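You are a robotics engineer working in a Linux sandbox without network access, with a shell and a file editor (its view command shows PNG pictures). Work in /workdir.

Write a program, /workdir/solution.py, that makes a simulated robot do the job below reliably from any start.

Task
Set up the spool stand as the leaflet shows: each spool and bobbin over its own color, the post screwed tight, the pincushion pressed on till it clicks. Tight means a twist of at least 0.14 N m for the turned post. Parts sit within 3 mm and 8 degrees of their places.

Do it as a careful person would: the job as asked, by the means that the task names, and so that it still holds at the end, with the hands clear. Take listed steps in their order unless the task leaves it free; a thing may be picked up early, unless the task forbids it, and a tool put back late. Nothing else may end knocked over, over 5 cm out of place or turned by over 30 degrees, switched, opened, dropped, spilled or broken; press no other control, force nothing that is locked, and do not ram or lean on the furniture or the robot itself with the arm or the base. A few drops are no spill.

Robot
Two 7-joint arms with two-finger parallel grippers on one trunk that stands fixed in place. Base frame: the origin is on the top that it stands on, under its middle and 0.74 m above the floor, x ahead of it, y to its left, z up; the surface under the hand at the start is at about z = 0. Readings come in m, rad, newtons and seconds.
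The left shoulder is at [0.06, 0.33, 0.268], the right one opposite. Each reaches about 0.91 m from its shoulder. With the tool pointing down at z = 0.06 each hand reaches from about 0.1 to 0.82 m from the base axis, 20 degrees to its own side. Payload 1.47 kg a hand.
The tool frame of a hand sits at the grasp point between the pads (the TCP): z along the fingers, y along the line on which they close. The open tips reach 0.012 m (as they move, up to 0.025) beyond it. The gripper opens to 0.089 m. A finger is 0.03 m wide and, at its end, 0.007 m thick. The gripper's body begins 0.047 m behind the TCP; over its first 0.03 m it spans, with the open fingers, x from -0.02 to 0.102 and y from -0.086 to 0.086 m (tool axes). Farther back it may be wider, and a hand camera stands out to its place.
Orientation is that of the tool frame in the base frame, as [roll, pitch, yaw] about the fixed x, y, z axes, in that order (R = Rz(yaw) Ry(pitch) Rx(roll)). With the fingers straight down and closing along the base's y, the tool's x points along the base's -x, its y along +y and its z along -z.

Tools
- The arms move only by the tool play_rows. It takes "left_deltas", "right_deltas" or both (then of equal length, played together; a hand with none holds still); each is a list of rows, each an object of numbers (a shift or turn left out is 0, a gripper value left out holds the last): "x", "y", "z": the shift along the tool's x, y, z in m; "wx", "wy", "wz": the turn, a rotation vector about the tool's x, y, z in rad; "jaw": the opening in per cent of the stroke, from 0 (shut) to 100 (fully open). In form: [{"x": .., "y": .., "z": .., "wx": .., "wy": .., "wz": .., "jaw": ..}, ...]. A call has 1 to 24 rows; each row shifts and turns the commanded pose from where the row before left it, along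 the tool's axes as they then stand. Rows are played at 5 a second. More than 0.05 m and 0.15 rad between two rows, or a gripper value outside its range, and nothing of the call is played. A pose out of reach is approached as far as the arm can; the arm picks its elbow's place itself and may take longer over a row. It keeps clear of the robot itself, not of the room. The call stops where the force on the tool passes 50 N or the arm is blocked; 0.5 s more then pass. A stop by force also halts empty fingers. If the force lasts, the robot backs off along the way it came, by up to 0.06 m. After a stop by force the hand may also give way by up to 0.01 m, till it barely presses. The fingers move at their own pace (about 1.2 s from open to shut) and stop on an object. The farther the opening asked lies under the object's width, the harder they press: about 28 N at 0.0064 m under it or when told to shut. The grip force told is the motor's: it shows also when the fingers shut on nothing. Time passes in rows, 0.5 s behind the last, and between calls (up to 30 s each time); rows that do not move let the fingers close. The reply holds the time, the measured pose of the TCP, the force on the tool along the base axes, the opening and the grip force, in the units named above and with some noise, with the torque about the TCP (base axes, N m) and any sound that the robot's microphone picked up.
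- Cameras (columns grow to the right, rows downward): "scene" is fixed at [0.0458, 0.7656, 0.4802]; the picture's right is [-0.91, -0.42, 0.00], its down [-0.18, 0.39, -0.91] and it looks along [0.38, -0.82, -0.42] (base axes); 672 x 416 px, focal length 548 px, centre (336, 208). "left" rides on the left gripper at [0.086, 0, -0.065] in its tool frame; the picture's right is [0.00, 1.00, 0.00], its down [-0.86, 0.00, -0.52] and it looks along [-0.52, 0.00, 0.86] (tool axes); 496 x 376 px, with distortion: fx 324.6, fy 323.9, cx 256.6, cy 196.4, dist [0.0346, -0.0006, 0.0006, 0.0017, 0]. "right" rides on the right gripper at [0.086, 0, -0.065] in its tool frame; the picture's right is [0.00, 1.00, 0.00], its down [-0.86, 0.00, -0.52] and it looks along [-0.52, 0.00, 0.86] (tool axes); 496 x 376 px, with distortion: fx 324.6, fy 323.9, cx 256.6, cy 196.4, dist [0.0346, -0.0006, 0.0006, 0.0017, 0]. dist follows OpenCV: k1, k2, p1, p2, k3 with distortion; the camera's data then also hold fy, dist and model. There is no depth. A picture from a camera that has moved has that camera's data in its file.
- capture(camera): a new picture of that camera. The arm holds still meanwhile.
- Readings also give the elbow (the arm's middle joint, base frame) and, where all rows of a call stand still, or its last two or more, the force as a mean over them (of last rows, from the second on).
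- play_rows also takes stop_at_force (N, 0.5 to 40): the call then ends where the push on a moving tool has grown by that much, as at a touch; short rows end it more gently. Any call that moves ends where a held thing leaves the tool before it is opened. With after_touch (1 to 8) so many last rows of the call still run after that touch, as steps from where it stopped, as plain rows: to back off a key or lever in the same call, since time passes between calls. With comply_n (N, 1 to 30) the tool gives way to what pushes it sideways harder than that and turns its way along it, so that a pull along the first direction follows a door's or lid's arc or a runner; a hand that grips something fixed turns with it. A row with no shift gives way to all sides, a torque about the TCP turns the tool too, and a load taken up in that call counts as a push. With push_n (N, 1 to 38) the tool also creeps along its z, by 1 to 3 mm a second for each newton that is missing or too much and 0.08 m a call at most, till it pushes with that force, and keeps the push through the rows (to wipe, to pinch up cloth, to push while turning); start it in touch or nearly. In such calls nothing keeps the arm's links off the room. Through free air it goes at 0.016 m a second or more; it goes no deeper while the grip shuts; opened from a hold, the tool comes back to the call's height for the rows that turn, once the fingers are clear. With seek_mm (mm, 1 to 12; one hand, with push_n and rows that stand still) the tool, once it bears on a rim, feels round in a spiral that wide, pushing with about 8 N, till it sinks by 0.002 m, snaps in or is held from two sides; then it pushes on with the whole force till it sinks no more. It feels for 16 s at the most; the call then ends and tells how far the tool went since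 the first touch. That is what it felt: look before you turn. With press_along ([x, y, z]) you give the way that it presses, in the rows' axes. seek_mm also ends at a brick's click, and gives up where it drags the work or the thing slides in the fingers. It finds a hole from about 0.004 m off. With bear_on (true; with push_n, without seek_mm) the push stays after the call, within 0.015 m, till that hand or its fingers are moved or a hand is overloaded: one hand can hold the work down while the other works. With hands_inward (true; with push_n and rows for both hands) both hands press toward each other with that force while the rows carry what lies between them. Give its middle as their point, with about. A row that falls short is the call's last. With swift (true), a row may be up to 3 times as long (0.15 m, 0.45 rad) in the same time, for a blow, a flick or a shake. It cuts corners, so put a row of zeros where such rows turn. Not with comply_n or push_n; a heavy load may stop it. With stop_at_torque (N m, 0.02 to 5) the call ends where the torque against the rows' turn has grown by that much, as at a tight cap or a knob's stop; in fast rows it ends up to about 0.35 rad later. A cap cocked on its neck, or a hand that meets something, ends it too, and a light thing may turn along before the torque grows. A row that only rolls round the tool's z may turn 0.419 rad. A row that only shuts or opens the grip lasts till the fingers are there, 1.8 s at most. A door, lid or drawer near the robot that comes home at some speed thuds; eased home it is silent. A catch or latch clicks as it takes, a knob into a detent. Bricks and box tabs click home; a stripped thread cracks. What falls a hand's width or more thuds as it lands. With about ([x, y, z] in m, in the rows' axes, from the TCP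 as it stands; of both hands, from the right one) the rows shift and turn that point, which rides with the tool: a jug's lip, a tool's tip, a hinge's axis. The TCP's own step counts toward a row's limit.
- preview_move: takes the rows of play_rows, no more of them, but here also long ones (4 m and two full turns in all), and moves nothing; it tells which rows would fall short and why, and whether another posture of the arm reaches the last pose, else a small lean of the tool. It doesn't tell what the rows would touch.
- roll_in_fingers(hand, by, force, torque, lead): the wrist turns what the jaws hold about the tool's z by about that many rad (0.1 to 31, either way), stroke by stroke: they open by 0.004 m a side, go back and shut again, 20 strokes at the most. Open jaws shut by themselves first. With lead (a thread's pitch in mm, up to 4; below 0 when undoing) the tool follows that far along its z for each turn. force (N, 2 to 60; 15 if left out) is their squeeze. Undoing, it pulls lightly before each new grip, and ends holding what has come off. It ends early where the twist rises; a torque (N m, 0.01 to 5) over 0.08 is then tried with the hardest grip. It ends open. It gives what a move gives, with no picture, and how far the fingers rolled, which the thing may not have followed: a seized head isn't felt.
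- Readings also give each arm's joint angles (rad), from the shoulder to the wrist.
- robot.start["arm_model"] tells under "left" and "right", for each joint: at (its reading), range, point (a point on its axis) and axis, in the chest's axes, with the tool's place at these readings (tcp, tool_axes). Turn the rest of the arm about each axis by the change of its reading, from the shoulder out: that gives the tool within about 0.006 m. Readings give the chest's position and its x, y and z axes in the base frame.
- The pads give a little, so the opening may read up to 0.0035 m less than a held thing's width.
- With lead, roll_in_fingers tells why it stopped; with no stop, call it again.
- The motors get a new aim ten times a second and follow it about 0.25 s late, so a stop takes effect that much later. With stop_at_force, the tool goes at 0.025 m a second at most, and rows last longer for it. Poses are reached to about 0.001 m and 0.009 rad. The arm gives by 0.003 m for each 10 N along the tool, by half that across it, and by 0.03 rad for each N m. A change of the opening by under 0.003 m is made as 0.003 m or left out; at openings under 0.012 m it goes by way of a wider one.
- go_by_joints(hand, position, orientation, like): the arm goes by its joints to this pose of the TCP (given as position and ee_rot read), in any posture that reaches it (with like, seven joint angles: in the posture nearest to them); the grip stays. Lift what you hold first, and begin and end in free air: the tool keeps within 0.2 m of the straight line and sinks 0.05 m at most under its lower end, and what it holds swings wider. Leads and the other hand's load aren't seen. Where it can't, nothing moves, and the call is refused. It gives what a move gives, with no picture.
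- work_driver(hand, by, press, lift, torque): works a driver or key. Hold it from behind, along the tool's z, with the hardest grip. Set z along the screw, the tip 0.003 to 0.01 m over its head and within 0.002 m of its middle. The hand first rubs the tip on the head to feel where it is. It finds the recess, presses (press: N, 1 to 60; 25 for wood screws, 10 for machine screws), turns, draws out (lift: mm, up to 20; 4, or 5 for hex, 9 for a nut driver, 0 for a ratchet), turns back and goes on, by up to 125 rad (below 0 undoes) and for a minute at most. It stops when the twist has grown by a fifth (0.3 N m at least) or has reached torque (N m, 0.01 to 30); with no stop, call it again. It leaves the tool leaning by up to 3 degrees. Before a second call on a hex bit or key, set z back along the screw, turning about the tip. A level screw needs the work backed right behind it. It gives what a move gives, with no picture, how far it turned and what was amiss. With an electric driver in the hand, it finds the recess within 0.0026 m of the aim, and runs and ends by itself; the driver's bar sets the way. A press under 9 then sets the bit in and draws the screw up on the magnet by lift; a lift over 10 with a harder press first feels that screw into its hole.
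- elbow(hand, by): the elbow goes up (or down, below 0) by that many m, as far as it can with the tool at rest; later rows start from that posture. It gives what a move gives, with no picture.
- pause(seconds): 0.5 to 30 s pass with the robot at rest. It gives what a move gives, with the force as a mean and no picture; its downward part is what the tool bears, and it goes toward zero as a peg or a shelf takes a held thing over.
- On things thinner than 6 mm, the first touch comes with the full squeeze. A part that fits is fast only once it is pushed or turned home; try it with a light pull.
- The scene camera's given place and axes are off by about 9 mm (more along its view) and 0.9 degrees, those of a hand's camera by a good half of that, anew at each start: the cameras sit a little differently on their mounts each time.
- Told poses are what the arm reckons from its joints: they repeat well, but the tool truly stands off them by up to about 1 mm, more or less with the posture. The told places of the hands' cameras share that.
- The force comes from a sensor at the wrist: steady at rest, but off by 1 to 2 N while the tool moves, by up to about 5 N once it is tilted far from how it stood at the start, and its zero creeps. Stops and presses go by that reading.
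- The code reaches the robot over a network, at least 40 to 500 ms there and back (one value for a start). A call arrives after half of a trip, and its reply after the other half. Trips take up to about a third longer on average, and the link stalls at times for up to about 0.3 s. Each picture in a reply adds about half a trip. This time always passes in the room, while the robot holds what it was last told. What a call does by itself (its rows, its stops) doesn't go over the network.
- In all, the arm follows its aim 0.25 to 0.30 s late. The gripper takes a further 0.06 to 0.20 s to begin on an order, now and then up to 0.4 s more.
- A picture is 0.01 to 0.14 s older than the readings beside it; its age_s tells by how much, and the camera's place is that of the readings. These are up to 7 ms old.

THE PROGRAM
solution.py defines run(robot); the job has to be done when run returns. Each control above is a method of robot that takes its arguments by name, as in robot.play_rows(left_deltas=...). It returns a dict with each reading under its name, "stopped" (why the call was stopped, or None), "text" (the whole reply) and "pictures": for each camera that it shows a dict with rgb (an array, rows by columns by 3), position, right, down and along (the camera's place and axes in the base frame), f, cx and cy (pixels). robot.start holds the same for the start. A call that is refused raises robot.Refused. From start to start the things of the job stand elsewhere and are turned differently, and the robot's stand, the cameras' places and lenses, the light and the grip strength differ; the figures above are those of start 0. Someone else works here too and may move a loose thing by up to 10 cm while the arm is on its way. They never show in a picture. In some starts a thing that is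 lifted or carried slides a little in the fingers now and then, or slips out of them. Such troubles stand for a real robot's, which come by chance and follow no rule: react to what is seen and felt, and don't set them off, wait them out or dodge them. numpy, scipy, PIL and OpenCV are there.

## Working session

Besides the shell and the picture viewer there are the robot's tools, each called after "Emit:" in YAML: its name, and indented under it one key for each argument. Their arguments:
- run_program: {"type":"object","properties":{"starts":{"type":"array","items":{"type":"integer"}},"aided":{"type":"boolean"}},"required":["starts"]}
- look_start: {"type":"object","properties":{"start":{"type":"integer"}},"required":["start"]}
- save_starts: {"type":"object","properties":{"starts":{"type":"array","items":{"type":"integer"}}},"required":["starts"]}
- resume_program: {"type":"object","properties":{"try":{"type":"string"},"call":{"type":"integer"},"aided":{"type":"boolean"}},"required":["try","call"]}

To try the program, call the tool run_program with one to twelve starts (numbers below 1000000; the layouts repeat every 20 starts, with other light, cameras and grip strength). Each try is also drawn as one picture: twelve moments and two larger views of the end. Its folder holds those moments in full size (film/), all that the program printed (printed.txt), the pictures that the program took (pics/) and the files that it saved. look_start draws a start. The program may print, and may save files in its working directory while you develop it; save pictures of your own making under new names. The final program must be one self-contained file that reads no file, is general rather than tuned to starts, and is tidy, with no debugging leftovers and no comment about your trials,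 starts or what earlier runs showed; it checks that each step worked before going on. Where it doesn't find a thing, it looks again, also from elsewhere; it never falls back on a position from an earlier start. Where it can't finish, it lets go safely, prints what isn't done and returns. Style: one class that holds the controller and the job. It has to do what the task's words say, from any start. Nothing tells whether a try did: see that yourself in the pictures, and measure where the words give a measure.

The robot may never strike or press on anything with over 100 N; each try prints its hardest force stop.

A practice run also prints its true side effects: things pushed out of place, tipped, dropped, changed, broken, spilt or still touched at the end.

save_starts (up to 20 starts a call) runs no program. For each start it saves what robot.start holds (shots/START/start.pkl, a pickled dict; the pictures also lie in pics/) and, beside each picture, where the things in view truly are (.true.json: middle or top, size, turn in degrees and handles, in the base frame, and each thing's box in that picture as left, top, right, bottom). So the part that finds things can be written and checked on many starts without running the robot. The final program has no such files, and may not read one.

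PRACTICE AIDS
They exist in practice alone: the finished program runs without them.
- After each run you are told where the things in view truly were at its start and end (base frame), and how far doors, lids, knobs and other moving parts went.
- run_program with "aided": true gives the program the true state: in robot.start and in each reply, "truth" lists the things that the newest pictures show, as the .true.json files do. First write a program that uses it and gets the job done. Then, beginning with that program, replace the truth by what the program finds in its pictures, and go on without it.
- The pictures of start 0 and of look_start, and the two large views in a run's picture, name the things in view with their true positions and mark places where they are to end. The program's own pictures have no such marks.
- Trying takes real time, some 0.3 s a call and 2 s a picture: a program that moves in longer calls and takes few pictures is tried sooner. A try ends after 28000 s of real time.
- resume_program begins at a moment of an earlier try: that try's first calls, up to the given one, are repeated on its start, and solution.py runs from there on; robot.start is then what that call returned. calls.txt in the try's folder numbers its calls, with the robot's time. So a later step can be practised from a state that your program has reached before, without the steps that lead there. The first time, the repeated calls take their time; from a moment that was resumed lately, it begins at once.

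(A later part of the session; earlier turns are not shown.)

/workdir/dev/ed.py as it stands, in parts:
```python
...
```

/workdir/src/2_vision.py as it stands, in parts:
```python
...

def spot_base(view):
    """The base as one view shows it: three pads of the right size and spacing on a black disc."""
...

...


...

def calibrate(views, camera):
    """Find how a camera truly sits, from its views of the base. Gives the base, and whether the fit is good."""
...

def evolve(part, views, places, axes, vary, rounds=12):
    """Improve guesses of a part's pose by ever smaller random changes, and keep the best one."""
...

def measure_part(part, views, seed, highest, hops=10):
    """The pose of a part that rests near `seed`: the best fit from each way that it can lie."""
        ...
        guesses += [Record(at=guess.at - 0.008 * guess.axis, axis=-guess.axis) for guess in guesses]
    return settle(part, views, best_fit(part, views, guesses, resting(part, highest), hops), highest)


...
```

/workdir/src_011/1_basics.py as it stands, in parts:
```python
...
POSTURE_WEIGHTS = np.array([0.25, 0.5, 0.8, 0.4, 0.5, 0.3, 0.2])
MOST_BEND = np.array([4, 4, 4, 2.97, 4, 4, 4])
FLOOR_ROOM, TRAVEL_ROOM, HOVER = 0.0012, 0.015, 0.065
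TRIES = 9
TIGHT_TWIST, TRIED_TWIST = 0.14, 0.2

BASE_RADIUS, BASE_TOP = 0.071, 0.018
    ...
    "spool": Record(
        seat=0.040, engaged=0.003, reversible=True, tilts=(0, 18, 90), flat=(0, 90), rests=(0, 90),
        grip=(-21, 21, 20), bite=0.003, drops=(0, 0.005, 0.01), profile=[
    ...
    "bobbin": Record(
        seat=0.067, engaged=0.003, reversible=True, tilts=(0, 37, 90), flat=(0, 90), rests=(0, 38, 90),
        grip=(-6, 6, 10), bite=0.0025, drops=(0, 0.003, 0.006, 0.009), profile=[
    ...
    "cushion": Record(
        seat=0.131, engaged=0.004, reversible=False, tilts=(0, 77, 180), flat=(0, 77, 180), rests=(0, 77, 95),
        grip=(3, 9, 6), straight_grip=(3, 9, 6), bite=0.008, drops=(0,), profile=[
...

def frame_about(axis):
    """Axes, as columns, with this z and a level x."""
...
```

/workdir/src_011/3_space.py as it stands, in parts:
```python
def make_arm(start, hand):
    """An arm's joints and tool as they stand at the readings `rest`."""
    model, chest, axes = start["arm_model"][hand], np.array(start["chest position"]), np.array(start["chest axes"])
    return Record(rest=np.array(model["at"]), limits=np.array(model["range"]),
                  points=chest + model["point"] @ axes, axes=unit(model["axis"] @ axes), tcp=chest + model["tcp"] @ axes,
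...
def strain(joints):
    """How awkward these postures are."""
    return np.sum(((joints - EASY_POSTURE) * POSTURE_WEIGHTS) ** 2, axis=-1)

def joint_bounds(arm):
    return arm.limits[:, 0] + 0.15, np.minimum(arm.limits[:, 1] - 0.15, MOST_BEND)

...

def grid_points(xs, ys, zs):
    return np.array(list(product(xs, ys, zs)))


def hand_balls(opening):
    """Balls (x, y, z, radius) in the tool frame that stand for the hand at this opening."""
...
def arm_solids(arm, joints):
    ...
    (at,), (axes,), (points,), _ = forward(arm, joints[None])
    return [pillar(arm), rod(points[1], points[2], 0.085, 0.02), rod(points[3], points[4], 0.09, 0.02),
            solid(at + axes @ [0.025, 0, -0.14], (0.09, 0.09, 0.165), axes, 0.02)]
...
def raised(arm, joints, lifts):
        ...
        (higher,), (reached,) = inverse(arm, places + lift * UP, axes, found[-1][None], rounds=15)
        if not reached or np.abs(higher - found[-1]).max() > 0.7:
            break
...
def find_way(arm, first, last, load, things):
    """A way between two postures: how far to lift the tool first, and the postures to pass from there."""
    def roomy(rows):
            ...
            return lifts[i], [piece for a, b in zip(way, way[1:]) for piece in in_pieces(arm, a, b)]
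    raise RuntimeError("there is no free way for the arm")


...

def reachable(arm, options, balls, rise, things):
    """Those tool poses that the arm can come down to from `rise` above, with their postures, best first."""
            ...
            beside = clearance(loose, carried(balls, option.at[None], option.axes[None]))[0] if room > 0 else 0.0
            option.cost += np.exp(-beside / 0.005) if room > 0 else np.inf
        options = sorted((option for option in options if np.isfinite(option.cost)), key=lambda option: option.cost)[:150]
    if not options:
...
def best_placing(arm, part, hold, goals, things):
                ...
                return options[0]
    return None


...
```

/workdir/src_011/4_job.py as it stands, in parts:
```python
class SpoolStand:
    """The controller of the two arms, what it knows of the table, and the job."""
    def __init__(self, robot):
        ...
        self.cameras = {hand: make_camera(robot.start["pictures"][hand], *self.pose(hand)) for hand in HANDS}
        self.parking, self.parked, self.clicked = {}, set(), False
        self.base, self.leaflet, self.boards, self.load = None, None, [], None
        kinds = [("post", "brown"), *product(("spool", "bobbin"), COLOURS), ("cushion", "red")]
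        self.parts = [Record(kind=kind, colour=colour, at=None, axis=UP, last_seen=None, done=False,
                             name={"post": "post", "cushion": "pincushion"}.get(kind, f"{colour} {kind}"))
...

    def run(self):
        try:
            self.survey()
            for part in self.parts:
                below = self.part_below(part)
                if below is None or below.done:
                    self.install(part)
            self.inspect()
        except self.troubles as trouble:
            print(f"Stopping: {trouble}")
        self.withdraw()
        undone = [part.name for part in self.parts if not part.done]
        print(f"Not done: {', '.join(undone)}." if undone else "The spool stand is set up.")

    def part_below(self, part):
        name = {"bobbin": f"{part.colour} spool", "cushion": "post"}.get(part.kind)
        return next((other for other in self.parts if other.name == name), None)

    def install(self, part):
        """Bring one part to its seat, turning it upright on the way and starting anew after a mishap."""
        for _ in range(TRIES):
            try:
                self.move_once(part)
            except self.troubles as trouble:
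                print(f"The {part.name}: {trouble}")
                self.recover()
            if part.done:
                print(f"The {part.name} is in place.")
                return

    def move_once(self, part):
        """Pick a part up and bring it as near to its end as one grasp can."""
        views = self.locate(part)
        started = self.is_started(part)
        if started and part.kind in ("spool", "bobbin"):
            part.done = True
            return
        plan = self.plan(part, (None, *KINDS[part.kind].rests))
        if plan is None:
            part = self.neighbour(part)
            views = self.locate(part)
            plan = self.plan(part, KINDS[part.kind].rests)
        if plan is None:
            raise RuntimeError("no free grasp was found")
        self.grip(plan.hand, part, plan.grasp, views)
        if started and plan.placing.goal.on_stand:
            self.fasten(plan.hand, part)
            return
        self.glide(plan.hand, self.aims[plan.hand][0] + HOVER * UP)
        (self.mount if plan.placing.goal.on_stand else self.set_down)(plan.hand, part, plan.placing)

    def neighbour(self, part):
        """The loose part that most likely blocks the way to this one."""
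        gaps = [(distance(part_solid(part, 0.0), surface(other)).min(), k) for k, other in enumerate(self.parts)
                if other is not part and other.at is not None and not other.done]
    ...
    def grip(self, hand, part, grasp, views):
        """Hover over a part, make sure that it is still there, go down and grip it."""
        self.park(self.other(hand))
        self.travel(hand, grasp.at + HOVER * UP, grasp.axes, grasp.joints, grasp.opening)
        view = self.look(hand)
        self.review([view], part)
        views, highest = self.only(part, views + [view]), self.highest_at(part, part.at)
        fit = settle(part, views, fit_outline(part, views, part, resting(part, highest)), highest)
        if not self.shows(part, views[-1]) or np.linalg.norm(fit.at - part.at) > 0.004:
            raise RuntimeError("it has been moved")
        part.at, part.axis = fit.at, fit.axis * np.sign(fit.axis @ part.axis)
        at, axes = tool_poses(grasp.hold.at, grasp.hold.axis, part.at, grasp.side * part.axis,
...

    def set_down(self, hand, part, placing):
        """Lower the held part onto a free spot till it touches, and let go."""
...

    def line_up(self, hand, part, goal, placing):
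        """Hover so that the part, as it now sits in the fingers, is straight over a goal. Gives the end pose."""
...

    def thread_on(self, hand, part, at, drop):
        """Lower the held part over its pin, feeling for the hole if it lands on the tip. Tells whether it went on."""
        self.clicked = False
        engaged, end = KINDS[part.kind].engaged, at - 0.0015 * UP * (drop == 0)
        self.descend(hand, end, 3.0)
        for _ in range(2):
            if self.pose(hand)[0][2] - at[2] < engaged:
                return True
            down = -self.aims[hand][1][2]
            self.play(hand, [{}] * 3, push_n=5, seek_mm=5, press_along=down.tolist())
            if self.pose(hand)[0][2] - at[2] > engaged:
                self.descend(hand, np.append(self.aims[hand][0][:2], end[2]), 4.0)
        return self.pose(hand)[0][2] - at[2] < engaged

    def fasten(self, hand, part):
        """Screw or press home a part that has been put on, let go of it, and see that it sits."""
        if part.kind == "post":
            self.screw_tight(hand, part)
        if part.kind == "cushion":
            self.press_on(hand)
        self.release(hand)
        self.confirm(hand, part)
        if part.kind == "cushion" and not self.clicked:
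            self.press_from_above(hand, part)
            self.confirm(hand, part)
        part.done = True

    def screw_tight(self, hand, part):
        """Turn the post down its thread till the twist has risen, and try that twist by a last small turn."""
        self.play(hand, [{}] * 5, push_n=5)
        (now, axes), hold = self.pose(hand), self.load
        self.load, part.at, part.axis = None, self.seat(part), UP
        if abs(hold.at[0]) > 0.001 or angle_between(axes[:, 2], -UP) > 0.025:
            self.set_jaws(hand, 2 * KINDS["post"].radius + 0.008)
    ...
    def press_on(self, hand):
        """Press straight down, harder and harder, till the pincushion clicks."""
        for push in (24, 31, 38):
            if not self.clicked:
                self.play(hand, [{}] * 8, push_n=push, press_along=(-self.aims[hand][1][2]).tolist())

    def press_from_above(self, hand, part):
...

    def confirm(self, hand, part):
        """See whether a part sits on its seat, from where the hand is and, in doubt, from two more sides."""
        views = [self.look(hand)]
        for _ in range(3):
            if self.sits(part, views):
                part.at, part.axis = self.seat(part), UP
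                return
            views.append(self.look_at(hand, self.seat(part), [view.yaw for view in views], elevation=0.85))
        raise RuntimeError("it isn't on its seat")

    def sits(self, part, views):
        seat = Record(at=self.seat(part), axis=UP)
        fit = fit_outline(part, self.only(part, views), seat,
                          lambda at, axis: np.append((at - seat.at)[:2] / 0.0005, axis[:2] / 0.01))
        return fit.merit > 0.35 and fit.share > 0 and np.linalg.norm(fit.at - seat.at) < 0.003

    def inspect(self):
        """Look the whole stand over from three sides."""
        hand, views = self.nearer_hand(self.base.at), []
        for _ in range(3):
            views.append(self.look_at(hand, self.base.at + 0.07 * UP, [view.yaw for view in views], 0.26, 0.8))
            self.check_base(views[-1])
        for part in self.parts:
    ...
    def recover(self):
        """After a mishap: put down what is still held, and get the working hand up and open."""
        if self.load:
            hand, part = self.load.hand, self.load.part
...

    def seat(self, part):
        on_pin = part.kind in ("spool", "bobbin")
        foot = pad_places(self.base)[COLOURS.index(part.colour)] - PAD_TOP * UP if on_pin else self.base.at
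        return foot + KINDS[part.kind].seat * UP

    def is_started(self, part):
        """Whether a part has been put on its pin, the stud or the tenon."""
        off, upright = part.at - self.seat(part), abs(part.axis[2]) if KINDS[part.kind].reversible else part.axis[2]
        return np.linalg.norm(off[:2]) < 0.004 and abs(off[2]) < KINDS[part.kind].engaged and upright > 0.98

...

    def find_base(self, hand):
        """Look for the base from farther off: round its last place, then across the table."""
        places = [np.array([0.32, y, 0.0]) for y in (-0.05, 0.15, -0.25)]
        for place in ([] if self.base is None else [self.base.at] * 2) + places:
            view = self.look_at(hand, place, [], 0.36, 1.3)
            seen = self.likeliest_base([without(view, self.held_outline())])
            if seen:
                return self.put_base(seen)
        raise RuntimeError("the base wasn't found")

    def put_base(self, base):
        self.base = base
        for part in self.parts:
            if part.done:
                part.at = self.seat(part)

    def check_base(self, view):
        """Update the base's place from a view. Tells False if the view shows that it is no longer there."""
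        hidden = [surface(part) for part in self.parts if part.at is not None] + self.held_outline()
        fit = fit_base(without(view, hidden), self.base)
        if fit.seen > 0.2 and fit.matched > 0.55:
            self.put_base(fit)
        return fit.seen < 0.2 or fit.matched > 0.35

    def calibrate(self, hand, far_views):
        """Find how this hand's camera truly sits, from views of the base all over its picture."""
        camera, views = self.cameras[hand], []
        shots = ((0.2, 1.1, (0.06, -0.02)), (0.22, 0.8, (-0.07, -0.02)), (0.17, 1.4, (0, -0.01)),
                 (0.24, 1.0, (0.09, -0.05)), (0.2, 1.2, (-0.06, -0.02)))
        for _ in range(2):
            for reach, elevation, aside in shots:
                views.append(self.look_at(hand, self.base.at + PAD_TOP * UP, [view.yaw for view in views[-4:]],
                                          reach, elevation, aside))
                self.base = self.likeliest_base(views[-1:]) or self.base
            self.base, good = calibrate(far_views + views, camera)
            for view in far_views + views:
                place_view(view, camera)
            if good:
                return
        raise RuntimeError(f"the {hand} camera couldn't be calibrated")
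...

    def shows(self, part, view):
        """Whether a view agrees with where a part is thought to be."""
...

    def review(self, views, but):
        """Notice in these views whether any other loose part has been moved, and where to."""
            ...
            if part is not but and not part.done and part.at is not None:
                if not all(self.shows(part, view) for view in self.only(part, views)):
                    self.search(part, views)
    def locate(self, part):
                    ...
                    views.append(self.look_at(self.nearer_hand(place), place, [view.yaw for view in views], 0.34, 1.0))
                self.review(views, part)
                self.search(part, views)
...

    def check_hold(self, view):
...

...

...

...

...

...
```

```bash
cd /workdir && cat > /tmp/e.py <<'EOF'
exec(open('dev/ed.py').read())
# ---- basics
sub(B,'MOST_BEND = np.array([4, 4, 4, 2.97, 4, 4, 4])','MOST_BEND = np.array([4, 4, 1.8, 2.97, 4, 4, 4])')
sub(B,'TRIES = 9\n','TRIES = 9\nGIVE_PER_NEWTON = 0.0005\n')
sub(B,'seat=0.040, engaged=0.003','seat=0.040, engaged=0.051')
sub(B,'seat=0.067, engaged=0.003','seat=0.067, engaged=0.012')
sub(B,'seat=0.131, engaged=0.004','seat=0.131, engaged=0.0055')

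# ---- vision
between(V,'def evolve(','def measure_part(','''def evolve(rate, guesses, vary):
    """Improve rows of guesses by ever smaller random changes, and give the best row."""
    scores = rate(guesses)
    for step in range(12):
        keep = np.argsort(-scores)[:max(4, int(64 * 0.72 ** step))]
        brood = vary(np.repeat(guesses[keep], 200 // len(keep), axis=0), 0.8 ** step)
        families = np.concatenate([guesses[keep, None], brood.reshape(len(keep), -1, guesses.shape[1])], axis=1)
        scores = np.column_stack([scores[keep], rate(brood).reshape(len(keep), -1)])
        guesses, scores = families[np.arange(len(keep)), scores.argmax(axis=1)], scores.max(axis=1)
    return guesses[scores.argmax()]


def match_base(view, base, seated, spread):
    """The base's rough pose within `spread` of its last one, by its colours and those of the parts seated on it."""
    chance, middle = np.random.default_rng(0), Record(at=np.zeros(3), yaw=0.0, order=base.order)
    top = grid_points(*[np.arange(-0.066, 0.07, 0.006)] * 2, (PAD_TOP,))
    top = top[np.linalg.norm(top[:, :2], axis=1) < BASE_RADIUS - 0.002]
    from_pads = np.linalg.norm(top - pad_places(middle)[:, None], axis=-1)
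    covered = [COLOURS.index(part.colour) for part in seated if part.kind == "spool"]
    bare = np.all(from_pads[covered] > KINDS["spool"].radius, axis=0)
    plain = 1 - sum(view.shade[finish] for finish in ("wood", "white", *COLOURS))
    patches = [(view.shade[colour], top[bare & (apart < PAD_RADIUS)]) for colour, apart in zip(COLOURS, from_pads)]
    patches.append((plain, top[from_pads.min(axis=0) > PAD_RADIUS]))
    cell = 0.006 ** 2 * unit(view.at - base.at)[2]

    def rate(rows):
        def placed(points):
            return base.at + rows[:, None] * [1, 1, 0] + points @ turn(-(base.yaw + rows[:, 2:] / PAD_RING) * UP)

        score = sum(cell * sample((2 * shade - 1) * view.clear, project(view, placed(points))).sum(axis=1)
                    for shade, points in patches if len(points))
        return score + sum(likeness(part, [view], placed(seat_on(middle, part)[None])[:, 0], np.tile(UP, (len(rows), 1)))[0]
                           for part in seated)

    guesses = chance.uniform(-spread, spread, size=(int(50 + 8000 * spread), 3))
    best = evolve(rate, guesses, lambda rows, scale: rows + chance.normal(size=rows.shape) * scale * min(spread / 3, 0.01))
    return moved_base(base, *best)


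def resting_guess(part, views, seed, tilt, highest):
    """The pose of about this tilt, resting near `seed` and at most so high, that best matches a part's colours."""
    shape, chance = KINDS[part.kind], np.random.default_rng(0)
    axes = np.sin(tilt) * heading(np.arange(32) * np.pi / 16) + np.cos(tilt) * UP
    sway = 0.2 * (np.sin(tilt) > 0.1)

    def rate(rows):
        return likeness(part, views, rows[:, :3], rows[:, 3:])[0]

    def vary(rows, scale):
        places = rows[:, :3] + chance.normal(size=(len(rows), 3)) * scale * 0.22 * max(shape.radius, shape.half)
        new_axes = unit(rows[:, 3:] + chance.normal(size=places.shape) * scale * sway * [1, 1, 0.4])
        places[:, 2] = np.clip(places[:, 2], hang(part.kind, new_axes), hang(part.kind, new_axes) + highest)
        return np.hstack([places, new_axes])

    best = evolve(rate, vary(np.hstack([np.tile(seed, (len(axes), 1)), axes]), 1.0), vary)
    return Record(at=best[:3], axis=best[3:], shown=rate(best[None])[0])


''')
sub(V,'''    return settle(part, views, best_fit(part, views, guesses, resting(part, highest), hops), highest)
''','''    guesses += [] if part.at is None else [part]
    return settle(part, views, best_fit(part, views, guesses, resting(part, highest), hops), highest)
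''')
sub(V,'def spot_base(view):','''def seat_on(base, part):
    """Where a part's middle is on the finished stand."""
    on_pin = part.kind in ("spool", "bobbin")
    foot = pad_places(base)[COLOURS.index(part.colour)] - PAD_TOP * UP if on_pin else base.at
    return foot + KINDS[part.kind].seat * UP


def spot_base(view):''')
s=open(S).read()
g='''def grid_points(xs, ys, zs):
    return np.array(list(product(xs, ys, zs)))


'''
sub(S,g,''); sub(B,'def frame_about(',g+'def frame_about(')

# ---- space
sub(S,'''    """How awkward these postures are."""
    return np.sum(((joints - EASY_POSTURE) * POSTURE_WEIGHTS) ** 2, axis=-1)''','''    """How awkward these postures are. A wrist that is straight or bent backward counts extra."""
    return np.sum(((joints - EASY_POSTURE) * POSTURE_WEIGHTS) ** 2, axis=-1) + np.clip(1.2 - 4 * joints[..., 5], 0, 2)''')
sub(S,'return arm.limits[:, 0] + 0.15, np.minimum','return np.maximum(arm.limits[:, 0] + 0.15, -MOST_BEND), np.minimum')
sub(S,'if not reached or np.abs(higher - found[-1]).max() > 0.7:','if not reached or np.abs(higher - found[-1]).max() > 0.5 or np.abs(higher - joints).max() > 1.0:')
sub(S,'''    return Record(rest=np.array(model["at"]), limits=np.array(model["range"]),''','''    return Record(rest=np.array(model["at"]), limits=np.array(model["range"]), failures=[],''')
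sub(S,'''    """An arm's joints and tool as they stand at the readings `rest`."""''','''    """An arm's joints and tool as they stand at the readings `rest`. Tool poses that fail are kept in `failures`."""''')
sub(S,'''            option.cost += np.exp(-beside / 0.005) if room > 0 else np.inf
''','''            option.cost += np.exp(-beside / 0.005) + distrust(arm, option) if room > 0 else np.inf
''')
sub(S,'def reachable(','''def distrust(arm, pose):
    """A cost for a tool pose that is much like ones at which this arm has failed."""
    return sum(2 * np.exp(-np.sum((pose.at - failure.at) ** 2) / 0.04 ** 2 - np.sum((pose.axes - failure.axes) ** 2) / 0.3)
               for failure in arm.failures)


def reachable(''')
sub(S,'''    """A way between two postures: how far to lift the tool first, and the postures to pass from there."""''','''    """A way between two postures: how far to lift the tool first, and the postures to pass from there; or None."""''')
sub(S,'''    raise RuntimeError("there is no free way for the arm")
''','''    return None
''')
EOF
python /tmp/e.py && cat > dev/g3.py <<'EOF'
exec(open('dev/data.py').read())
st=pickle.load(open('shots/4/start.pkl','rb')); arms={h:make_arm(st,h) for h in HANDS}
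qr=np.array([-0.38,-0.54,-0.13,2.15,-0.06,1.52,-0.49])
things=arm_solids(arms['right'],qr)
for name,q in (('62deg top',[1.5,.53,-.16,1.52,-.83,1.71,2.5]),('swung',[0.78,0.83,0.85,1.53,-1.29,2.,2.82]),('56 top',[1.45,.5,-.13,1.61,-.79,1.58,2.55]),('56 mid',[1.38,0.69,-0.06,1.64,-0.82,1.44,2.72]),('56 low',[1.42,.82,-.12,1.62,-.79,1.34,2.78])):
    q=np.array([q]); p,ax,pts,ja=forward(arms['left'],q); u,l=arm_balls(pts,ja); h=carried(hand_balls(0.04),p,ax)
    print(name,[[round(float(clearance([t],b,0.3)[0]),3) for b in (l,h)] for t in things],'wrist',np.round(pts[0,4],2))
print(np.round(forward(arms['right'],qr[None])[2][0],3))
q=np.array([[-1.45,0.39,2.51,3.,1.11,-0.59,-1.18]]); print(body_clearance(arms['right'],q,hand_balls(0.04),ROOM_AND_MAST))
EOF
python dev/g3.py
```

```text
62deg top [[0.068, 0.044], [0.023, 0.014], [0.078, 0.088], [0.155, 0.107]] wrist [ 0.16 -0.19  0.41]
swung [[0.052, 0.022], [0.022, -0.007], [0.13, 0.162], [0.132, 0.113]] wrist [ 0.18 -0.2   0.34]
56 top [[0.077, 0.048], [0.039, 0.021], [0.106, 0.109], [0.165, 0.115]] wrist [ 0.17 -0.18  0.39]
56 mid [[0.065, 0.034], [0.031, 0.02], [0.165, 0.209], [0.153, 0.137]] wrist [ 0.18 -0.18  0.28]
56 low [[0.067, 0.033], [0.054, 0.063], [0.177, 0.267], [0.169, 0.174]] wrist [ 0.19 -0.19  0.22]
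[[ 0.06  -0.33   0.268]
 [ 0.06  -0.33   0.268]
 [-0.08  -0.274  0.519]
 [-0.041 -0.297  0.546]
 [ 0.261 -0.464  0.609]
 [ 0.261 -0.464  0.609]
 [ 0.33  -0.499  0.512]]
[0.03]
```

```bash
cd /workdir && cat > /tmp/e.py <<'EOF'
exec(open('dev/ed.py').read())
sub(S,'rod(points[1], points[2], 0.085, 0.02), rod(points[3], points[4], 0.09, 0.02)','rod(points[1], points[2], 0.085, 0.045), rod(points[3], points[4], 0.09, 0.03)')
sub(J,'''        self.parking, self.parked, self.clicked = {}, set(), False
''','''        self.parking, self.parked, self.clicked, self.attempt = {}, set(), False, None
''')
sub(J,'last_seen=None, done=False,','last_seen=None, fast=False, done=False,')
between(J,'    def run(self):','    def part_below(','''    def run(self):
        try:
            self.survey()
            for _ in range(2):
                for part in self.parts:
                    below = self.part_below(part)
                    if not part.done and (below is None or below.done):
                        self.install(part)
                self.inspect()
                if all(part.done for part in self.parts):
                    break
        except self.troubles as trouble:
            print(f"Stopping: {trouble}")
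        finally:
            self.withdraw()
            undone = [part.name for part in self.parts if not part.done]
            print(f"Not done: {', '.join(undone)}." if undone else "The spool stand is set up.")

''')
between(J,'    def install(self, part):','    def neighbour(','''    def install(self, part):
        """Bring one part to its seat, turning it upright on the way and starting anew after a mishap."""
        for _ in range(TRIES):
            self.attempt = None
            try:
                self.move_once(part)
            except self.troubles as trouble:
                print(f"The {part.name}: {trouble}")
                self.recover()
            if part.done:
                print(f"The {part.name} is in place.")
                return

    def move_once(self, part):
        """Pick a part up and bring it as near to its end as one grasp can."""
        views = self.locate(part)
        started = self.is_started(part)
        part.fast = part.fast and started
        if started and (part.fast or part.kind in ("spool", "bobbin")):
            part.done = True
            return
        plan = self.plan(part, (None,) if started else (None, *KINDS[part.kind].rests))
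        if plan is None:
            part = self.neighbour(part)
            views = self.locate(part)
            plan = self.plan(part, KINDS[part.kind].rests)
        if plan is None:
            raise RuntimeError("no free grasp was found")
        self.grip(plan.hand, part, plan.grasp, views)
        if started and plan.placing.goal.on_stand:
            self.fasten(plan.hand, part)
            return
        self.glide(plan.hand, self.aims[plan.hand][0] + HOVER * UP)
        (self.mount if plan.placing.goal.on_stand else self.set_down)(plan.hand, part, plan.placing)

''')
sub(J,'''        self.park(self.other(hand))
        self.travel(hand, grasp.at + HOVER * UP, grasp.axes, grasp.joints, grasp.opening)
''','''        self.park(self.other(hand))
        self.attempt = hand, grasp
        self.travel(hand, grasp.at + HOVER * UP, grasp.axes, grasp.joints, grasp.opening)
''')
sub(J,'''        if not self.shows(part, views[-1]) or np.linalg.norm(fit.at - part.at) > 0.004:
            raise RuntimeError("it has been moved")
''','''        if (not shows(part, views[-1]) and fit.matched[-1] < 0.38 or has_shifted(part, views[-1])
                or np.linalg.norm(fit.at - part.at) > 0.004):
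            raise RuntimeError("it isn't seen where it was")
''')
between(J,'    def set_down(','    def line_up(','''    def carry(self, hand, placing):
        """Bring the held part over a goal, and see how it sits in the fingers. Gives the view from there."""
        self.attempt = hand, placing
        self.travel(hand, placing.at + (placing.goal.rise - placing.drop) * UP, placing.axes, placing.joints)
        return self.check_hold(hand)

    def set_down(self, hand, part, placing):
        """Lower the held part onto a free spot till it touches, and let go."""
        self.carry(hand, placing)
        at, _ = self.line_up(hand, part, placing.goal.at, placing)
        if self.descend(hand, at - 0.005 * UP * (placing.drop == 0), 2.5) > 0.012:
            raise RuntimeError("it touched down too soon")
        self.release(hand)

    def mount(self, hand, part, placing):
        """Bring the held part over its pin, the stud or the tenon, put it on, and check it."""
        view = self.carry(hand, placing)
        for _ in range(3):
            if self.check_base(view):
                at, axes = self.line_up(hand, part, self.seat(part), placing)
                if self.thread_on(hand, part, at, placing.drop):
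                    return self.fasten(hand, part)
                self.glide(hand, at + (placing.goal.rise - placing.drop) * UP, axes)
                view = self.check_hold(hand)
                continue
            self.find_base(hand)
            placing = best_placing(self.arms[hand], part, self.load, self.goals(hand, part, None), self.solids(hand))
            if placing is None:
                break
            view = self.carry(hand, placing)
        raise RuntimeError("it didn't go on")

''')
between(J,'    def thread_on(','    def screw_tight(','''    def thread_on(self, hand, part, at, drop):
        """Lower the held part over its pin, feeling for the hole if it lands on the tip. Tells whether it went on."""
        def is_on():
            return self.pose(hand)[0][2] - at[2] + drop < max(KINDS[part.kind].engaged, drop + 0.003)

        end = at - 0.0015 * UP * (drop == 0)
        self.descend(hand, end, 3.0)
        for options in ({}, {"seek_mm": 4}, {"seek_mm": 7}):
            if not is_on():
                self.push(hand, 5, rows=3, **options)
        if is_on() and part.kind in ("spool", "bobbin") and self.pose(hand)[0][2] - end[2] > 0.004:
            self.descend(hand, np.append(self.aims[hand][0][:2], end[2]), 8.0)
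        return is_on()

    def fasten(self, hand, part):
        """Screw or press home a part that has been put on, let go of it, and see that it sits."""
        self.clicked = False
        if part.kind == "post":
            self.screw_tight(hand, part)
        if part.kind == "cushion":
            self.press_on(hand)
        self.release(hand)
        part.fast = part.kind != "cushion" or self.clicked
        self.confirm(hand, part)
        if not part.fast:
            self.press_from_above(hand, part)
            part.fast = self.clicked
            self.confirm(hand, part)
        if not part.fast:
            raise RuntimeError("it didn't click")
        part.done = True

''')
sub(J,'''        self.play(hand, [{}] * 5, push_n=5)
''','''        self.push(hand, 5, rows=5)
''')
sub(J,'''        for push in (24, 31, 38):
            if not self.clicked:
                self.play(hand, [{}] * 8, push_n=push, press_along=(-self.aims[hand][1][2]).tolist())
''','''        for force in (24, 31, 38):
            if not self.clicked:
                self.push(hand, force, rows=8)
''')
between(J,'    def confirm(','    def inspect(','''    def confirm(self, hand, part):
        """See whether a part sits on its seat, from where the hand is and, in doubt, from two more sides."""
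        views = []
        for _ in range(3):
            views.append(self.look_at(hand, self.seat(part), [view.yaw for view in views], elevation=0.85)
                         if views else self.look(hand))
            self.check_base(views[-1])
            if self.sits(part, views):
                part.at, part.axis = self.seat(part), UP
                return
        raise RuntimeError("it isn't on its seat")

    def sits(self, part, views):
        """Whether these views show a part on its seat. A single one tells its height only roughly."""
        seat = Record(at=self.seat(part), axis=UP)
        fit = fit_outline(part, self.only(part, views), seat,
                          lambda at, axis: np.append((at - seat.at)[:2] / 0.0002, axis[:2] / 0.005))
        off = fit.at - seat.at
        return (fit.merit > 0.35 and fit.share > 0 and np.linalg.norm(off[:2]) < 0.003
                and abs(off[2]) < (0.003 if len(views) > 1 else 0.0045))

''')
sub(J,'''        """After a mishap: put down what is still held, and get the working hand up and open."""
''','''        """After a mishap: note the pose that failed, and put down what is still held."""
        if self.attempt:
            self.arms[self.attempt[0]].failures.append(self.attempt[1])
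''')
between(J,'    def seat(self, part):','    def is_started(','''    def seat(self, part):
        return seat_on(self.base, part)

''')
sub(J,'''abs(off[2]) < KINDS[part.kind].engaged and upright > 0.98''','''abs(off[2]) < min(KINDS[part.kind].engaged, 0.007) and upright > 0.98''')
between(J,'    def find_base(','    def calibrate(','''    def find_base(self, hand):
        """Look for the base from farther off: round its last place, then across the table."""
        places = [np.array([0.32, y, 0.0]) for y in (-0.05, 0.15, -0.25)]
        views = []
        for place in ([] if self.base is None else [self.base.at] * 2) + places:
            views.append(self.look_at(hand, place, [view.yaw for view in views[-1:]], 0.33, 1.1))
            if self.base is None:
                self.base = self.likeliest_base(views[-1:])
                if self.base:
                    return
            elif self.track_base(views[-1], Record(**{**vars(self.base), "at": place}), 0.14).sure:
                return
        raise RuntimeError("the base wasn't found")

    def check_base(self, view):
        """Update the base's place from a view. Tells False if the view shows that it is no longer there."""
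        fit = self.track_base(view, self.base, 0.0)
        if fit.seen > 0.15 and fit.matched < 0.75:
            fit = self.track_base(view, self.base, 0.015, fit.matched)
        return fit.seen < 0.2 or fit.matched > 0.4

    def track_base(self, view, guess, spread, to_beat=0.0):
        """Fit the base to a view, within `spread` of a guess, and take its place over if the fit is sure."""
        seated = [part for part in self.parts if part.done]
        loose = [surface(part) for part in self.parts if part.at is not None and not part.done]
        view = without(view, loose + self.held_outline())
        if spread:
            guess = match_base(without(view, [leaflet_face(self.leaflet)]), guess, seated, spread)
        for _ in range(2):
            guess = fit_base(without(view, [surface(part, seat_on(guess, part), UP) for part in seated]), guess)
        guess.sure = guess.seen > 0.18 and guess.matched > max(0.55, to_beat)
        if guess.sure:
            self.base = guess
            for part in seated:
                part.at = self.seat(part)
        guess.matched = max(guess.matched, to_beat)
        return guess

''')
between(J,'    def shows(','    def review(','')
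sub(J,'self.shows(part, view)','shows(part, view)')
sub(V,'def evolve(','''def shows(part, view):
    """Whether the colours in a view don't speak against a part being where it is thought to be."""
    shown, due = likeness(part, [view], part.at[None], part.axis[None])
    return shown[0] > -0.3 * due[0] or due[0] < 0.5 * KINDS[part.kind].half * KINDS[part.kind].radius


def has_shifted(part, view):
    """Whether the colours in a view fit a part much better a little way from where it is thought to be."""
    shifts = grid_points(*[np.arange(-4, 5) * 0.006] * 2, (0.0,))
    shown, due = likeness(part, [view], part.at + shifts, np.tile(part.axis, (len(shifts), 1)))
    return shown.max() - max(shown[len(shifts) // 2], 0) > 0.35 * due.max()


def evolve(''')
sub(J,'''            self.review(views, part)
            fit = measure_part(''','''            if not self.check_base(views[-1]) and not self.check_base(views[-2]):
                self.find_base(hand)
            self.review(views, part)
            fit = measure_part(''')
between(J,'    def check_hold(','    def look(','''    def check_hold(self, hand):
        """Look where the held part now sits between the pads. Gives that view."""
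        view = self.look(hand)
        if not is_end_hold(self.load.axis):
            fit = fit_held(self.load.part, view, self.load)
            if fit.merit > 0.2:
                self.load.at, self.load.axis = fit.at, fit.axis
            else:
                self.set_jaws(hand, 0.0)
        return view

''')
between(J,'    def go_to_best(','    def descend(','''    def go_to_best(self, hand, places, axes, cost):
        """Go, with open jaws unless they hold something, to the best of these poses. Tells whether one would do."""
        opening = None if self.load and self.load.hand == hand else STROKE
        joints, effort = postures(self.arms[hand], places, axes, self.balls(hand, opening), self.travel_solids(hand),
                                  TRAVEL_ROOM)
        cost = cost + effort + 0.15 * np.abs(joints - self.joints(hand)).max(axis=1)
        for best in np.argsort(cost)[:min(3, np.isfinite(cost).sum())]:
            try:
                self.travel(hand, places[best], axes[best], joints[best], opening)
                return True
            except NoWay:
                continue
        return False

    def travel(self, hand, at, axes, joints, opening=None):
        """Go to a pose in this posture: up, across by the joints, and down again as far as needed."""
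        way = find_way(self.arms[hand], self.joints(hand), joints, self.balls(hand, opening), self.travel_solids(hand))
        if way is None:
            raise NoWay("there is no free way for the arm")
        self.parked.discard(hand)
        lift, stations = way
        if lift:
            self.glide(hand, self.aims[hand][0] + lift * UP)
        if opening and abs(opening - self.opening(hand)) > 0.002:
            self.set_jaws(hand, opening)
        for posture in stations:
            self.swing(hand, posture)
        if np.linalg.norm(self.aims[hand][0] - at) > 0.002:
            self.glide(hand, at, axes)

    def swing(self, hand, posture):
        """Turn all joints evenly to a posture. Where the robot won't, lead the tool along the same way."""
        start = self.joints(hand)
        steps = np.linspace(0, 1, 2 + int(np.abs(posture - start).sum() / 0.08))[1:, None]
        places, frames, _, _ = forward(self.arms[hand], start + steps * (posture - start))
        try:
            self.act(hand, self.robot.go_by_joints(hand=hand, position=places[-1].tolist(), like=posture.tolist(),
                                                   orientation=Rotation.from_matrix(frames[-1]).as_euler("xyz").tolist()))
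        except self.robot.Refused:
            return self.follow(hand, places, frames)
        if self.state["stopped"]:
            raise RuntimeError(f"the arm was stopped on its way: {self.state['stopped']}")
        self.aims[hand] = places[-1], frames[-1]

    def glide(self, hand, at, axes=None, step=0.02, **options):
        """Move the tool in a straight line."""
        start, start_axes = self.aims[hand]
        twist = np.zeros(3) if axes is None else Rotation.from_matrix(start_axes.T @ axes).as_rotvec()
        count = int(max(1, np.ceil(np.linalg.norm(at - start) / step), np.ceil(np.linalg.norm(twist) / 0.08)))
        steps = np.arange(1, count + 1)[:, None] / count
        self.follow(hand, start + steps * (at - start), start_axes @ turn(steps * twist), **options)

    def follow(self, hand, places, frames, **options):
        """Move the tool through these poses, one to a row. With options, a stop ends the move; else it is a mishap."""
        poses = [self.aims[hand], *zip(places, frames)]
        rows = [dict(zip(("x", "y", "z", "wx", "wy", "wz"),
                         np.append((end - at) @ axes, Rotation.from_matrix(axes.T @ end_axes).as_rotvec()).tolist()))
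                for (at, axes), (end, end_axes) in zip(poses, poses[1:])]
        for first in range(0, len(rows), 24):
            self.play(hand, rows[first:first + 24], **options)
            if self.state["stopped"] and options:
                return
            if self.state["stopped"]:
                raise RuntimeError(f"the arm was stopped: {self.state['stopped']}")
            if "out of reach" in self.state["text"]:
                raise NoWay("the arm fell short")
        if np.linalg.norm(self.pose(hand)[0] - places[-1]) < 0.002:
            self.aims[hand] = poses[-1]

    def push(self, hand, force, rows, **options):
        """Press straight down with this force for so many rows, then take back what the arm gave under it."""
        down = -self.aims[hand][1][2]
        self.play(hand, [{}] * rows, push_n=force, press_along=down.tolist(), **options)
        if not self.state["stopped"]:
            ease = GIVE_PER_NEWTON * np.clip(self.state[f"{hand}_contact_force"][2], 0, force + 3)
            self.play(hand, [dict(zip("xyz", (-ease * down).tolist()))])

''')
sub(J,'class SpoolStand:','''class NoWay(RuntimeError):
    """An arm can't get to a pose."""


class SpoolStand:''')
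EOF
python /tmp/e.py && grep -n "put_base\|likeliest_base" src/*.py
```

```text
src/4_job.py:439:        self.base = self.likeliest_base(everything)
src/4_job.py:448:    def likeliest_base(self, views):
src/4_job.py:459:                self.base = self.likeliest_base(views[-1:])
src/4_job.py:499:                self.base = self.likeliest_base(views[-1:]) or self.base
```

```bash
cd /workdir && ls && wc -l src/*.py dev/*.py && cat src/1_basics.py
```

```text
__pycache__
dev
pics
runs
shots
solution.py
src
src_011
start0
v
   155 src/1_basics.py
   545 src/2_vision.py
   390 src/3_space.py
   754 src/4_job.py
   114 dev/base.py
    27 dev/c1.py
    35 dev/cal0.py
    41 dev/data.py
    20 dev/e1.py
    30 dev/e2.py
    38 dev/e3.py
    30 dev/e4.py
     7 dev/e5.py
    10 dev/e6.py
    26 dev/e7.py
    37 dev/e8.py
     5 dev/ed.py
    19 dev/g1.py
    18 dev/g2.py
     9 dev/g3.py
     9 dev/h1.py
     6 dev/h2.py
    11 dev/h3.py
    89 dev/hooks.py
    33 dev/lg.py
    21 dev/m1.py
    13 dev/mont.py
    41 dev/off.py
    67 dev/p1.py
    14 dev/p2.py
     8 dev/show.py
     6 dev/t1.py
    11 dev/t2.py
    13 dev/t3.py
    14 dev/t4.py
    29 dev/t5.py
    29 dev/t6.py
    16 dev/t7.py
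    11 dev/t8.py
    15 dev/t9.py
  2766 total
"""Set up the spool stand in the leaflet's order: post, spools, bobbins, pincushion.

The hand cameras are calibrated on the stand's coloured pads, and every part is
measured by fitting its outline to the pictures. Grasps and arm postures are chosen
against a model of the table's things. Each step is checked by feel and by sight.
All lengths are in metres and all poses in the base frame, unless said otherwise.
"""
from itertools import product
from types import SimpleNamespace as Record

import cv2
import numpy as np
from scipy.optimize import least_squares
from scipy.spatial.transform import Rotation

HANDS = ("left", "right")
COLOURS = ("red", "yellow", "blue")
UP = np.array([0.0, 0.0, 1.0])
STROKE = 0.0888
EASY_POSTURE = np.array([0.5, -0.2, 0.0, 2.1, 0.0, 1.2, 0.0])
POSTURE_WEIGHTS = np.array([0.25, 0.5, 0.8, 0.4, 0.5, 0.3, 0.2])
MOST_BEND = np.array([4, 4, 1.8, 2.97, 4, 4, 4])
FLOOR_ROOM, TRAVEL_ROOM, HOVER = 0.0012, 0.015, 0.065
TRIES = 9
GIVE_PER_NEWTON = 0.0005
TIGHT_TWIST, TRIED_TWIST = 0.14, 0.2

BASE_RADIUS, BASE_TOP = 0.071, 0.018
PAD_RING, PAD_RADIUS, PAD_TOP = 0.046, 0.0187, 0.019
PIN_TOP, STUD_TOP = 0.081, 0.030
EDGE_SWELL = -0.00013
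BOARD_SIZES, BOARD_TOP = ((0.22, 0.16), (0.16, 0.16)), 0.008
LEAFLET_WIDTH, LEAFLET_LENGTH, LEAFLET_LEAN = 0.42, 0.30, 0.49

# Each kind of part is a turned shape about its middle, z up as on the finished stand.
#   profile: (z, radius, finish from here on) in mm; the finish "own" is the part's colour.
#   seat: the height of its middle on the stand; engaged: up to how far above that it is on its pin.
#   tilts, flat, rests: in degrees, how it is likely to lie, lies on level ground, and may be put down.
#   grip: (from z, to z, the length wanted between the pads) in mm; bite: how far inside their edge.
#   drops: the heights above its end at which it may be let go.
KINDS = {
    "spool": Record(
        seat=0.040, engaged=0.051, reversible=True, tilts=(0, 18, 90), flat=(0, 90), rests=(0, 90),
        grip=(-21, 21, 20), bite=0.003, drops=(0, 0.005, 0.01), profile=[
            (-21, 0, "hole"), (-21, 3.1, "wood"), (-21, 15, "wood"), (-17.7, 15, "wood"), (-17.7, 14.2, "own"),
            (17.7, 14.2, "wood"), (17.7, 15, "wood"), (21, 15, "wood"), (21, 3.1, "hole"), (21, 0, "")]),
    "bobbin": Record(
        seat=0.067, engaged=0.012, reversible=True, tilts=(0, 37, 90), flat=(0, 90), rests=(0, 38, 90),
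        grip=(-6, 6, 10), bite=0.0025, drops=(0, 0.003, 0.006, 0.009), profile=[
            (-6, 0, "hole"), (-6, 2.8, "own"), (-6, 10, "own"), (-4, 9.5, "own"), (4, 9.5, "own"), (6, 10, "own"),
            (6, 2.8, "hole"), (6, 0, "")]),
    "post": Record(
        seat=0.0675, engaged=0.007, reversible=False, tilts=(0, 83, 97), flat=(0,), rests=(0, 90),
        grip=(-49.5, -19, 24), straight_grip=(34, 41, 7), bite=0.003, drops=(0,), profile=[
            (-49.5, 0, "hole"), (-49.5, 3.2, "own"), (-49.5, 13, "own"), (-19, 13, "own"), (-10.8, 7.8, "own"),
            (1, 10.4, "own"), (11, 10.9, "own"), (29, 7.8, "own"), (34, 12.6, "own"), (41, 12.6, "own"),
            (41, 4.8, "wood"), (49.5, 4.8, "wood"), (49.5, 0, "")]),
    "cushion": Record(
        seat=0.131, engaged=0.0055, reversible=False, tilts=(0, 77, 180), flat=(0, 77, 180), rests=(0, 77, 95),
        grip=(3, 9, 6), straight_grip=(3, 9, 6), bite=0.008, drops=(0,), profile=[
            (-24, 0, "hole"), (-24, 5, "brown"), (-24, 16.3, "brown"), (-12.5, 16.3, "brown"), (-9, 21.5, "brown"),
            (-7.5, 19.5, "own"), (-2, 23.5, "own"), (3, 25.4, "own"), (9, 25.5, "own"), (15, 23.2, "own"),
            (20, 18.2, "own"), (23, 11.5, "green"), (24, 7, "green"), (24, 0, "")]),
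}


def unit(v):
    v = np.asarray(v, float)
    return v / np.maximum(np.linalg.norm(v, axis=-1, keepdims=True), 1e-12)


def turn(vector):
    return Rotation.from_rotvec(vector).as_matrix()


def heading(angle):
    """Level unit vectors at these angles from the base's x."""
    return np.stack([np.cos(angle), np.sin(angle), np.zeros_like(angle, dtype=float)], axis=-1)


def grid_points(xs, ys, zs):
    return np.array(list(product(xs, ys, zs)))


def frame_about(axis):
    """Axes, as columns, with this z and a level x."""
    level = unit(np.cross(UP, axis) + [1e-9, 0.0, 0.0])
    return np.stack([level, np.cross(axis, level), axis], axis=-1)


def angle_between(a, b):
    return float(np.arccos(np.clip(np.dot(a, b), -1.0, 1.0)))


def pointing_down(yaw, lean=0.0):
    """Tool axes with the camera on the side `yaw`, the hand leaning to that side by `lean`."""
    x = heading(yaw)
    return np.column_stack([x, np.cross(x, UP), -UP]) @ turn([0.0, -lean, 0.0])


def tip_reach(opening):
    """How far the fingertips stand beyond the tool point at this opening."""
    return np.sqrt(0.055 ** 2 - (opening / 2 - 0.0089) ** 2) - 0.030


def finger_corners(opening, side):
    """The corners of one finger in the tool frame."""
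    tip = tip_reach(opening)
    return np.array([(x, side * (opening / 2 + y), tip - z) for x in (-0.015, 0.015)
                     for y, z in ((0, 0), (0.007, 0), (0.013, 0.012), (0.016, 0.06), (0, 0.06))])


def mesh(profile, segments, step):
    """Faces and edges of a turned shape, cut into so many segments and into rings `step` apart."""
    rings = []
    for (z0, r0, finish), (z1, r1, _) in zip(profile, profile[1:]):
        count = int(np.ceil(np.hypot(z1 - z0, r1 - r0) / 1e3 / step))
        rings += [(z0 + (z1 - z0) * i / count, r0 + (r1 - r0) * i / count, finish) for i in range(count)]
    z, r = np.array([ring[:2] for ring in rings] + [profile[-1][:2]]).T[..., None, None] / 1e3
    finish = np.repeat([ring[2] for ring in rings], segments).reshape(-1, segments)
    corners = r * heading(np.linspace(0, 2 * np.pi, segments + 1)) + z * UP
    round_it, up_it = np.diff(corners, axis=1), np.diff(corners, axis=0)
    area = np.cross(round_it[1:] + round_it[:-1], up_it[:, 1:] + up_it[:, :-1]) / 4
    normal, ring_middle = unit(area), corners[:, :-1] + round_it / 2
    crease = (np.sum(normal[1:] * normal[:-1], axis=-1) < 0.5) | (finish[1:] != finish[:-1]) & (finish[1:] != "green")

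    def both(on_rings, on_seams):
        return np.concatenate([a.reshape(-1, *a.shape[2:]) for a in (on_rings, on_seams)])

    return Record(
        faces=((ring_middle[1:] + ring_middle[:-1]) / 2).reshape(-1, 3), area=area.reshape(-1, 3),
        finish=finish.ravel(), edges=both(ring_middle[1:-1], (corners[:-1] + up_it / 2)[:, :-1]),
        run=both(round_it[1:-1], up_it[:, :-1]), crease=both(crease, np.zeros(finish.shape, bool)),
        one_side=both(normal[1:], normal), other_side=both(normal[:-1], np.roll(normal, 1, axis=1)))


for shape in KINDS.values():
    shape.z, shape.r = np.array([point[:2] for point in shape.profile]).T / 1e3
    shape.half, shape.radius = shape.z.max(), shape.r.max()
    shape.coarse = mesh(shape.profile, 14, shape.radius / 2.4)
    shape.fine = mesh(shape.profile, 48, 0.0025)


def hang(kind, axis):
    """How far a part with this axis reaches below its middle."""
    rise = np.asarray(axis)[..., 2, None]
    return np.max(KINDS[kind].r * np.sqrt(np.maximum(1 - rise ** 2, 0)) - KINDS[kind].z * rise, axis=-1)


def girth(kind, z):
    """A part's radius at these heights above its middle."""
    shape = KINDS[kind]
    return np.interp(z, shape.z + 1e-9 * np.arange(len(shape.z)), shape.r)
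```

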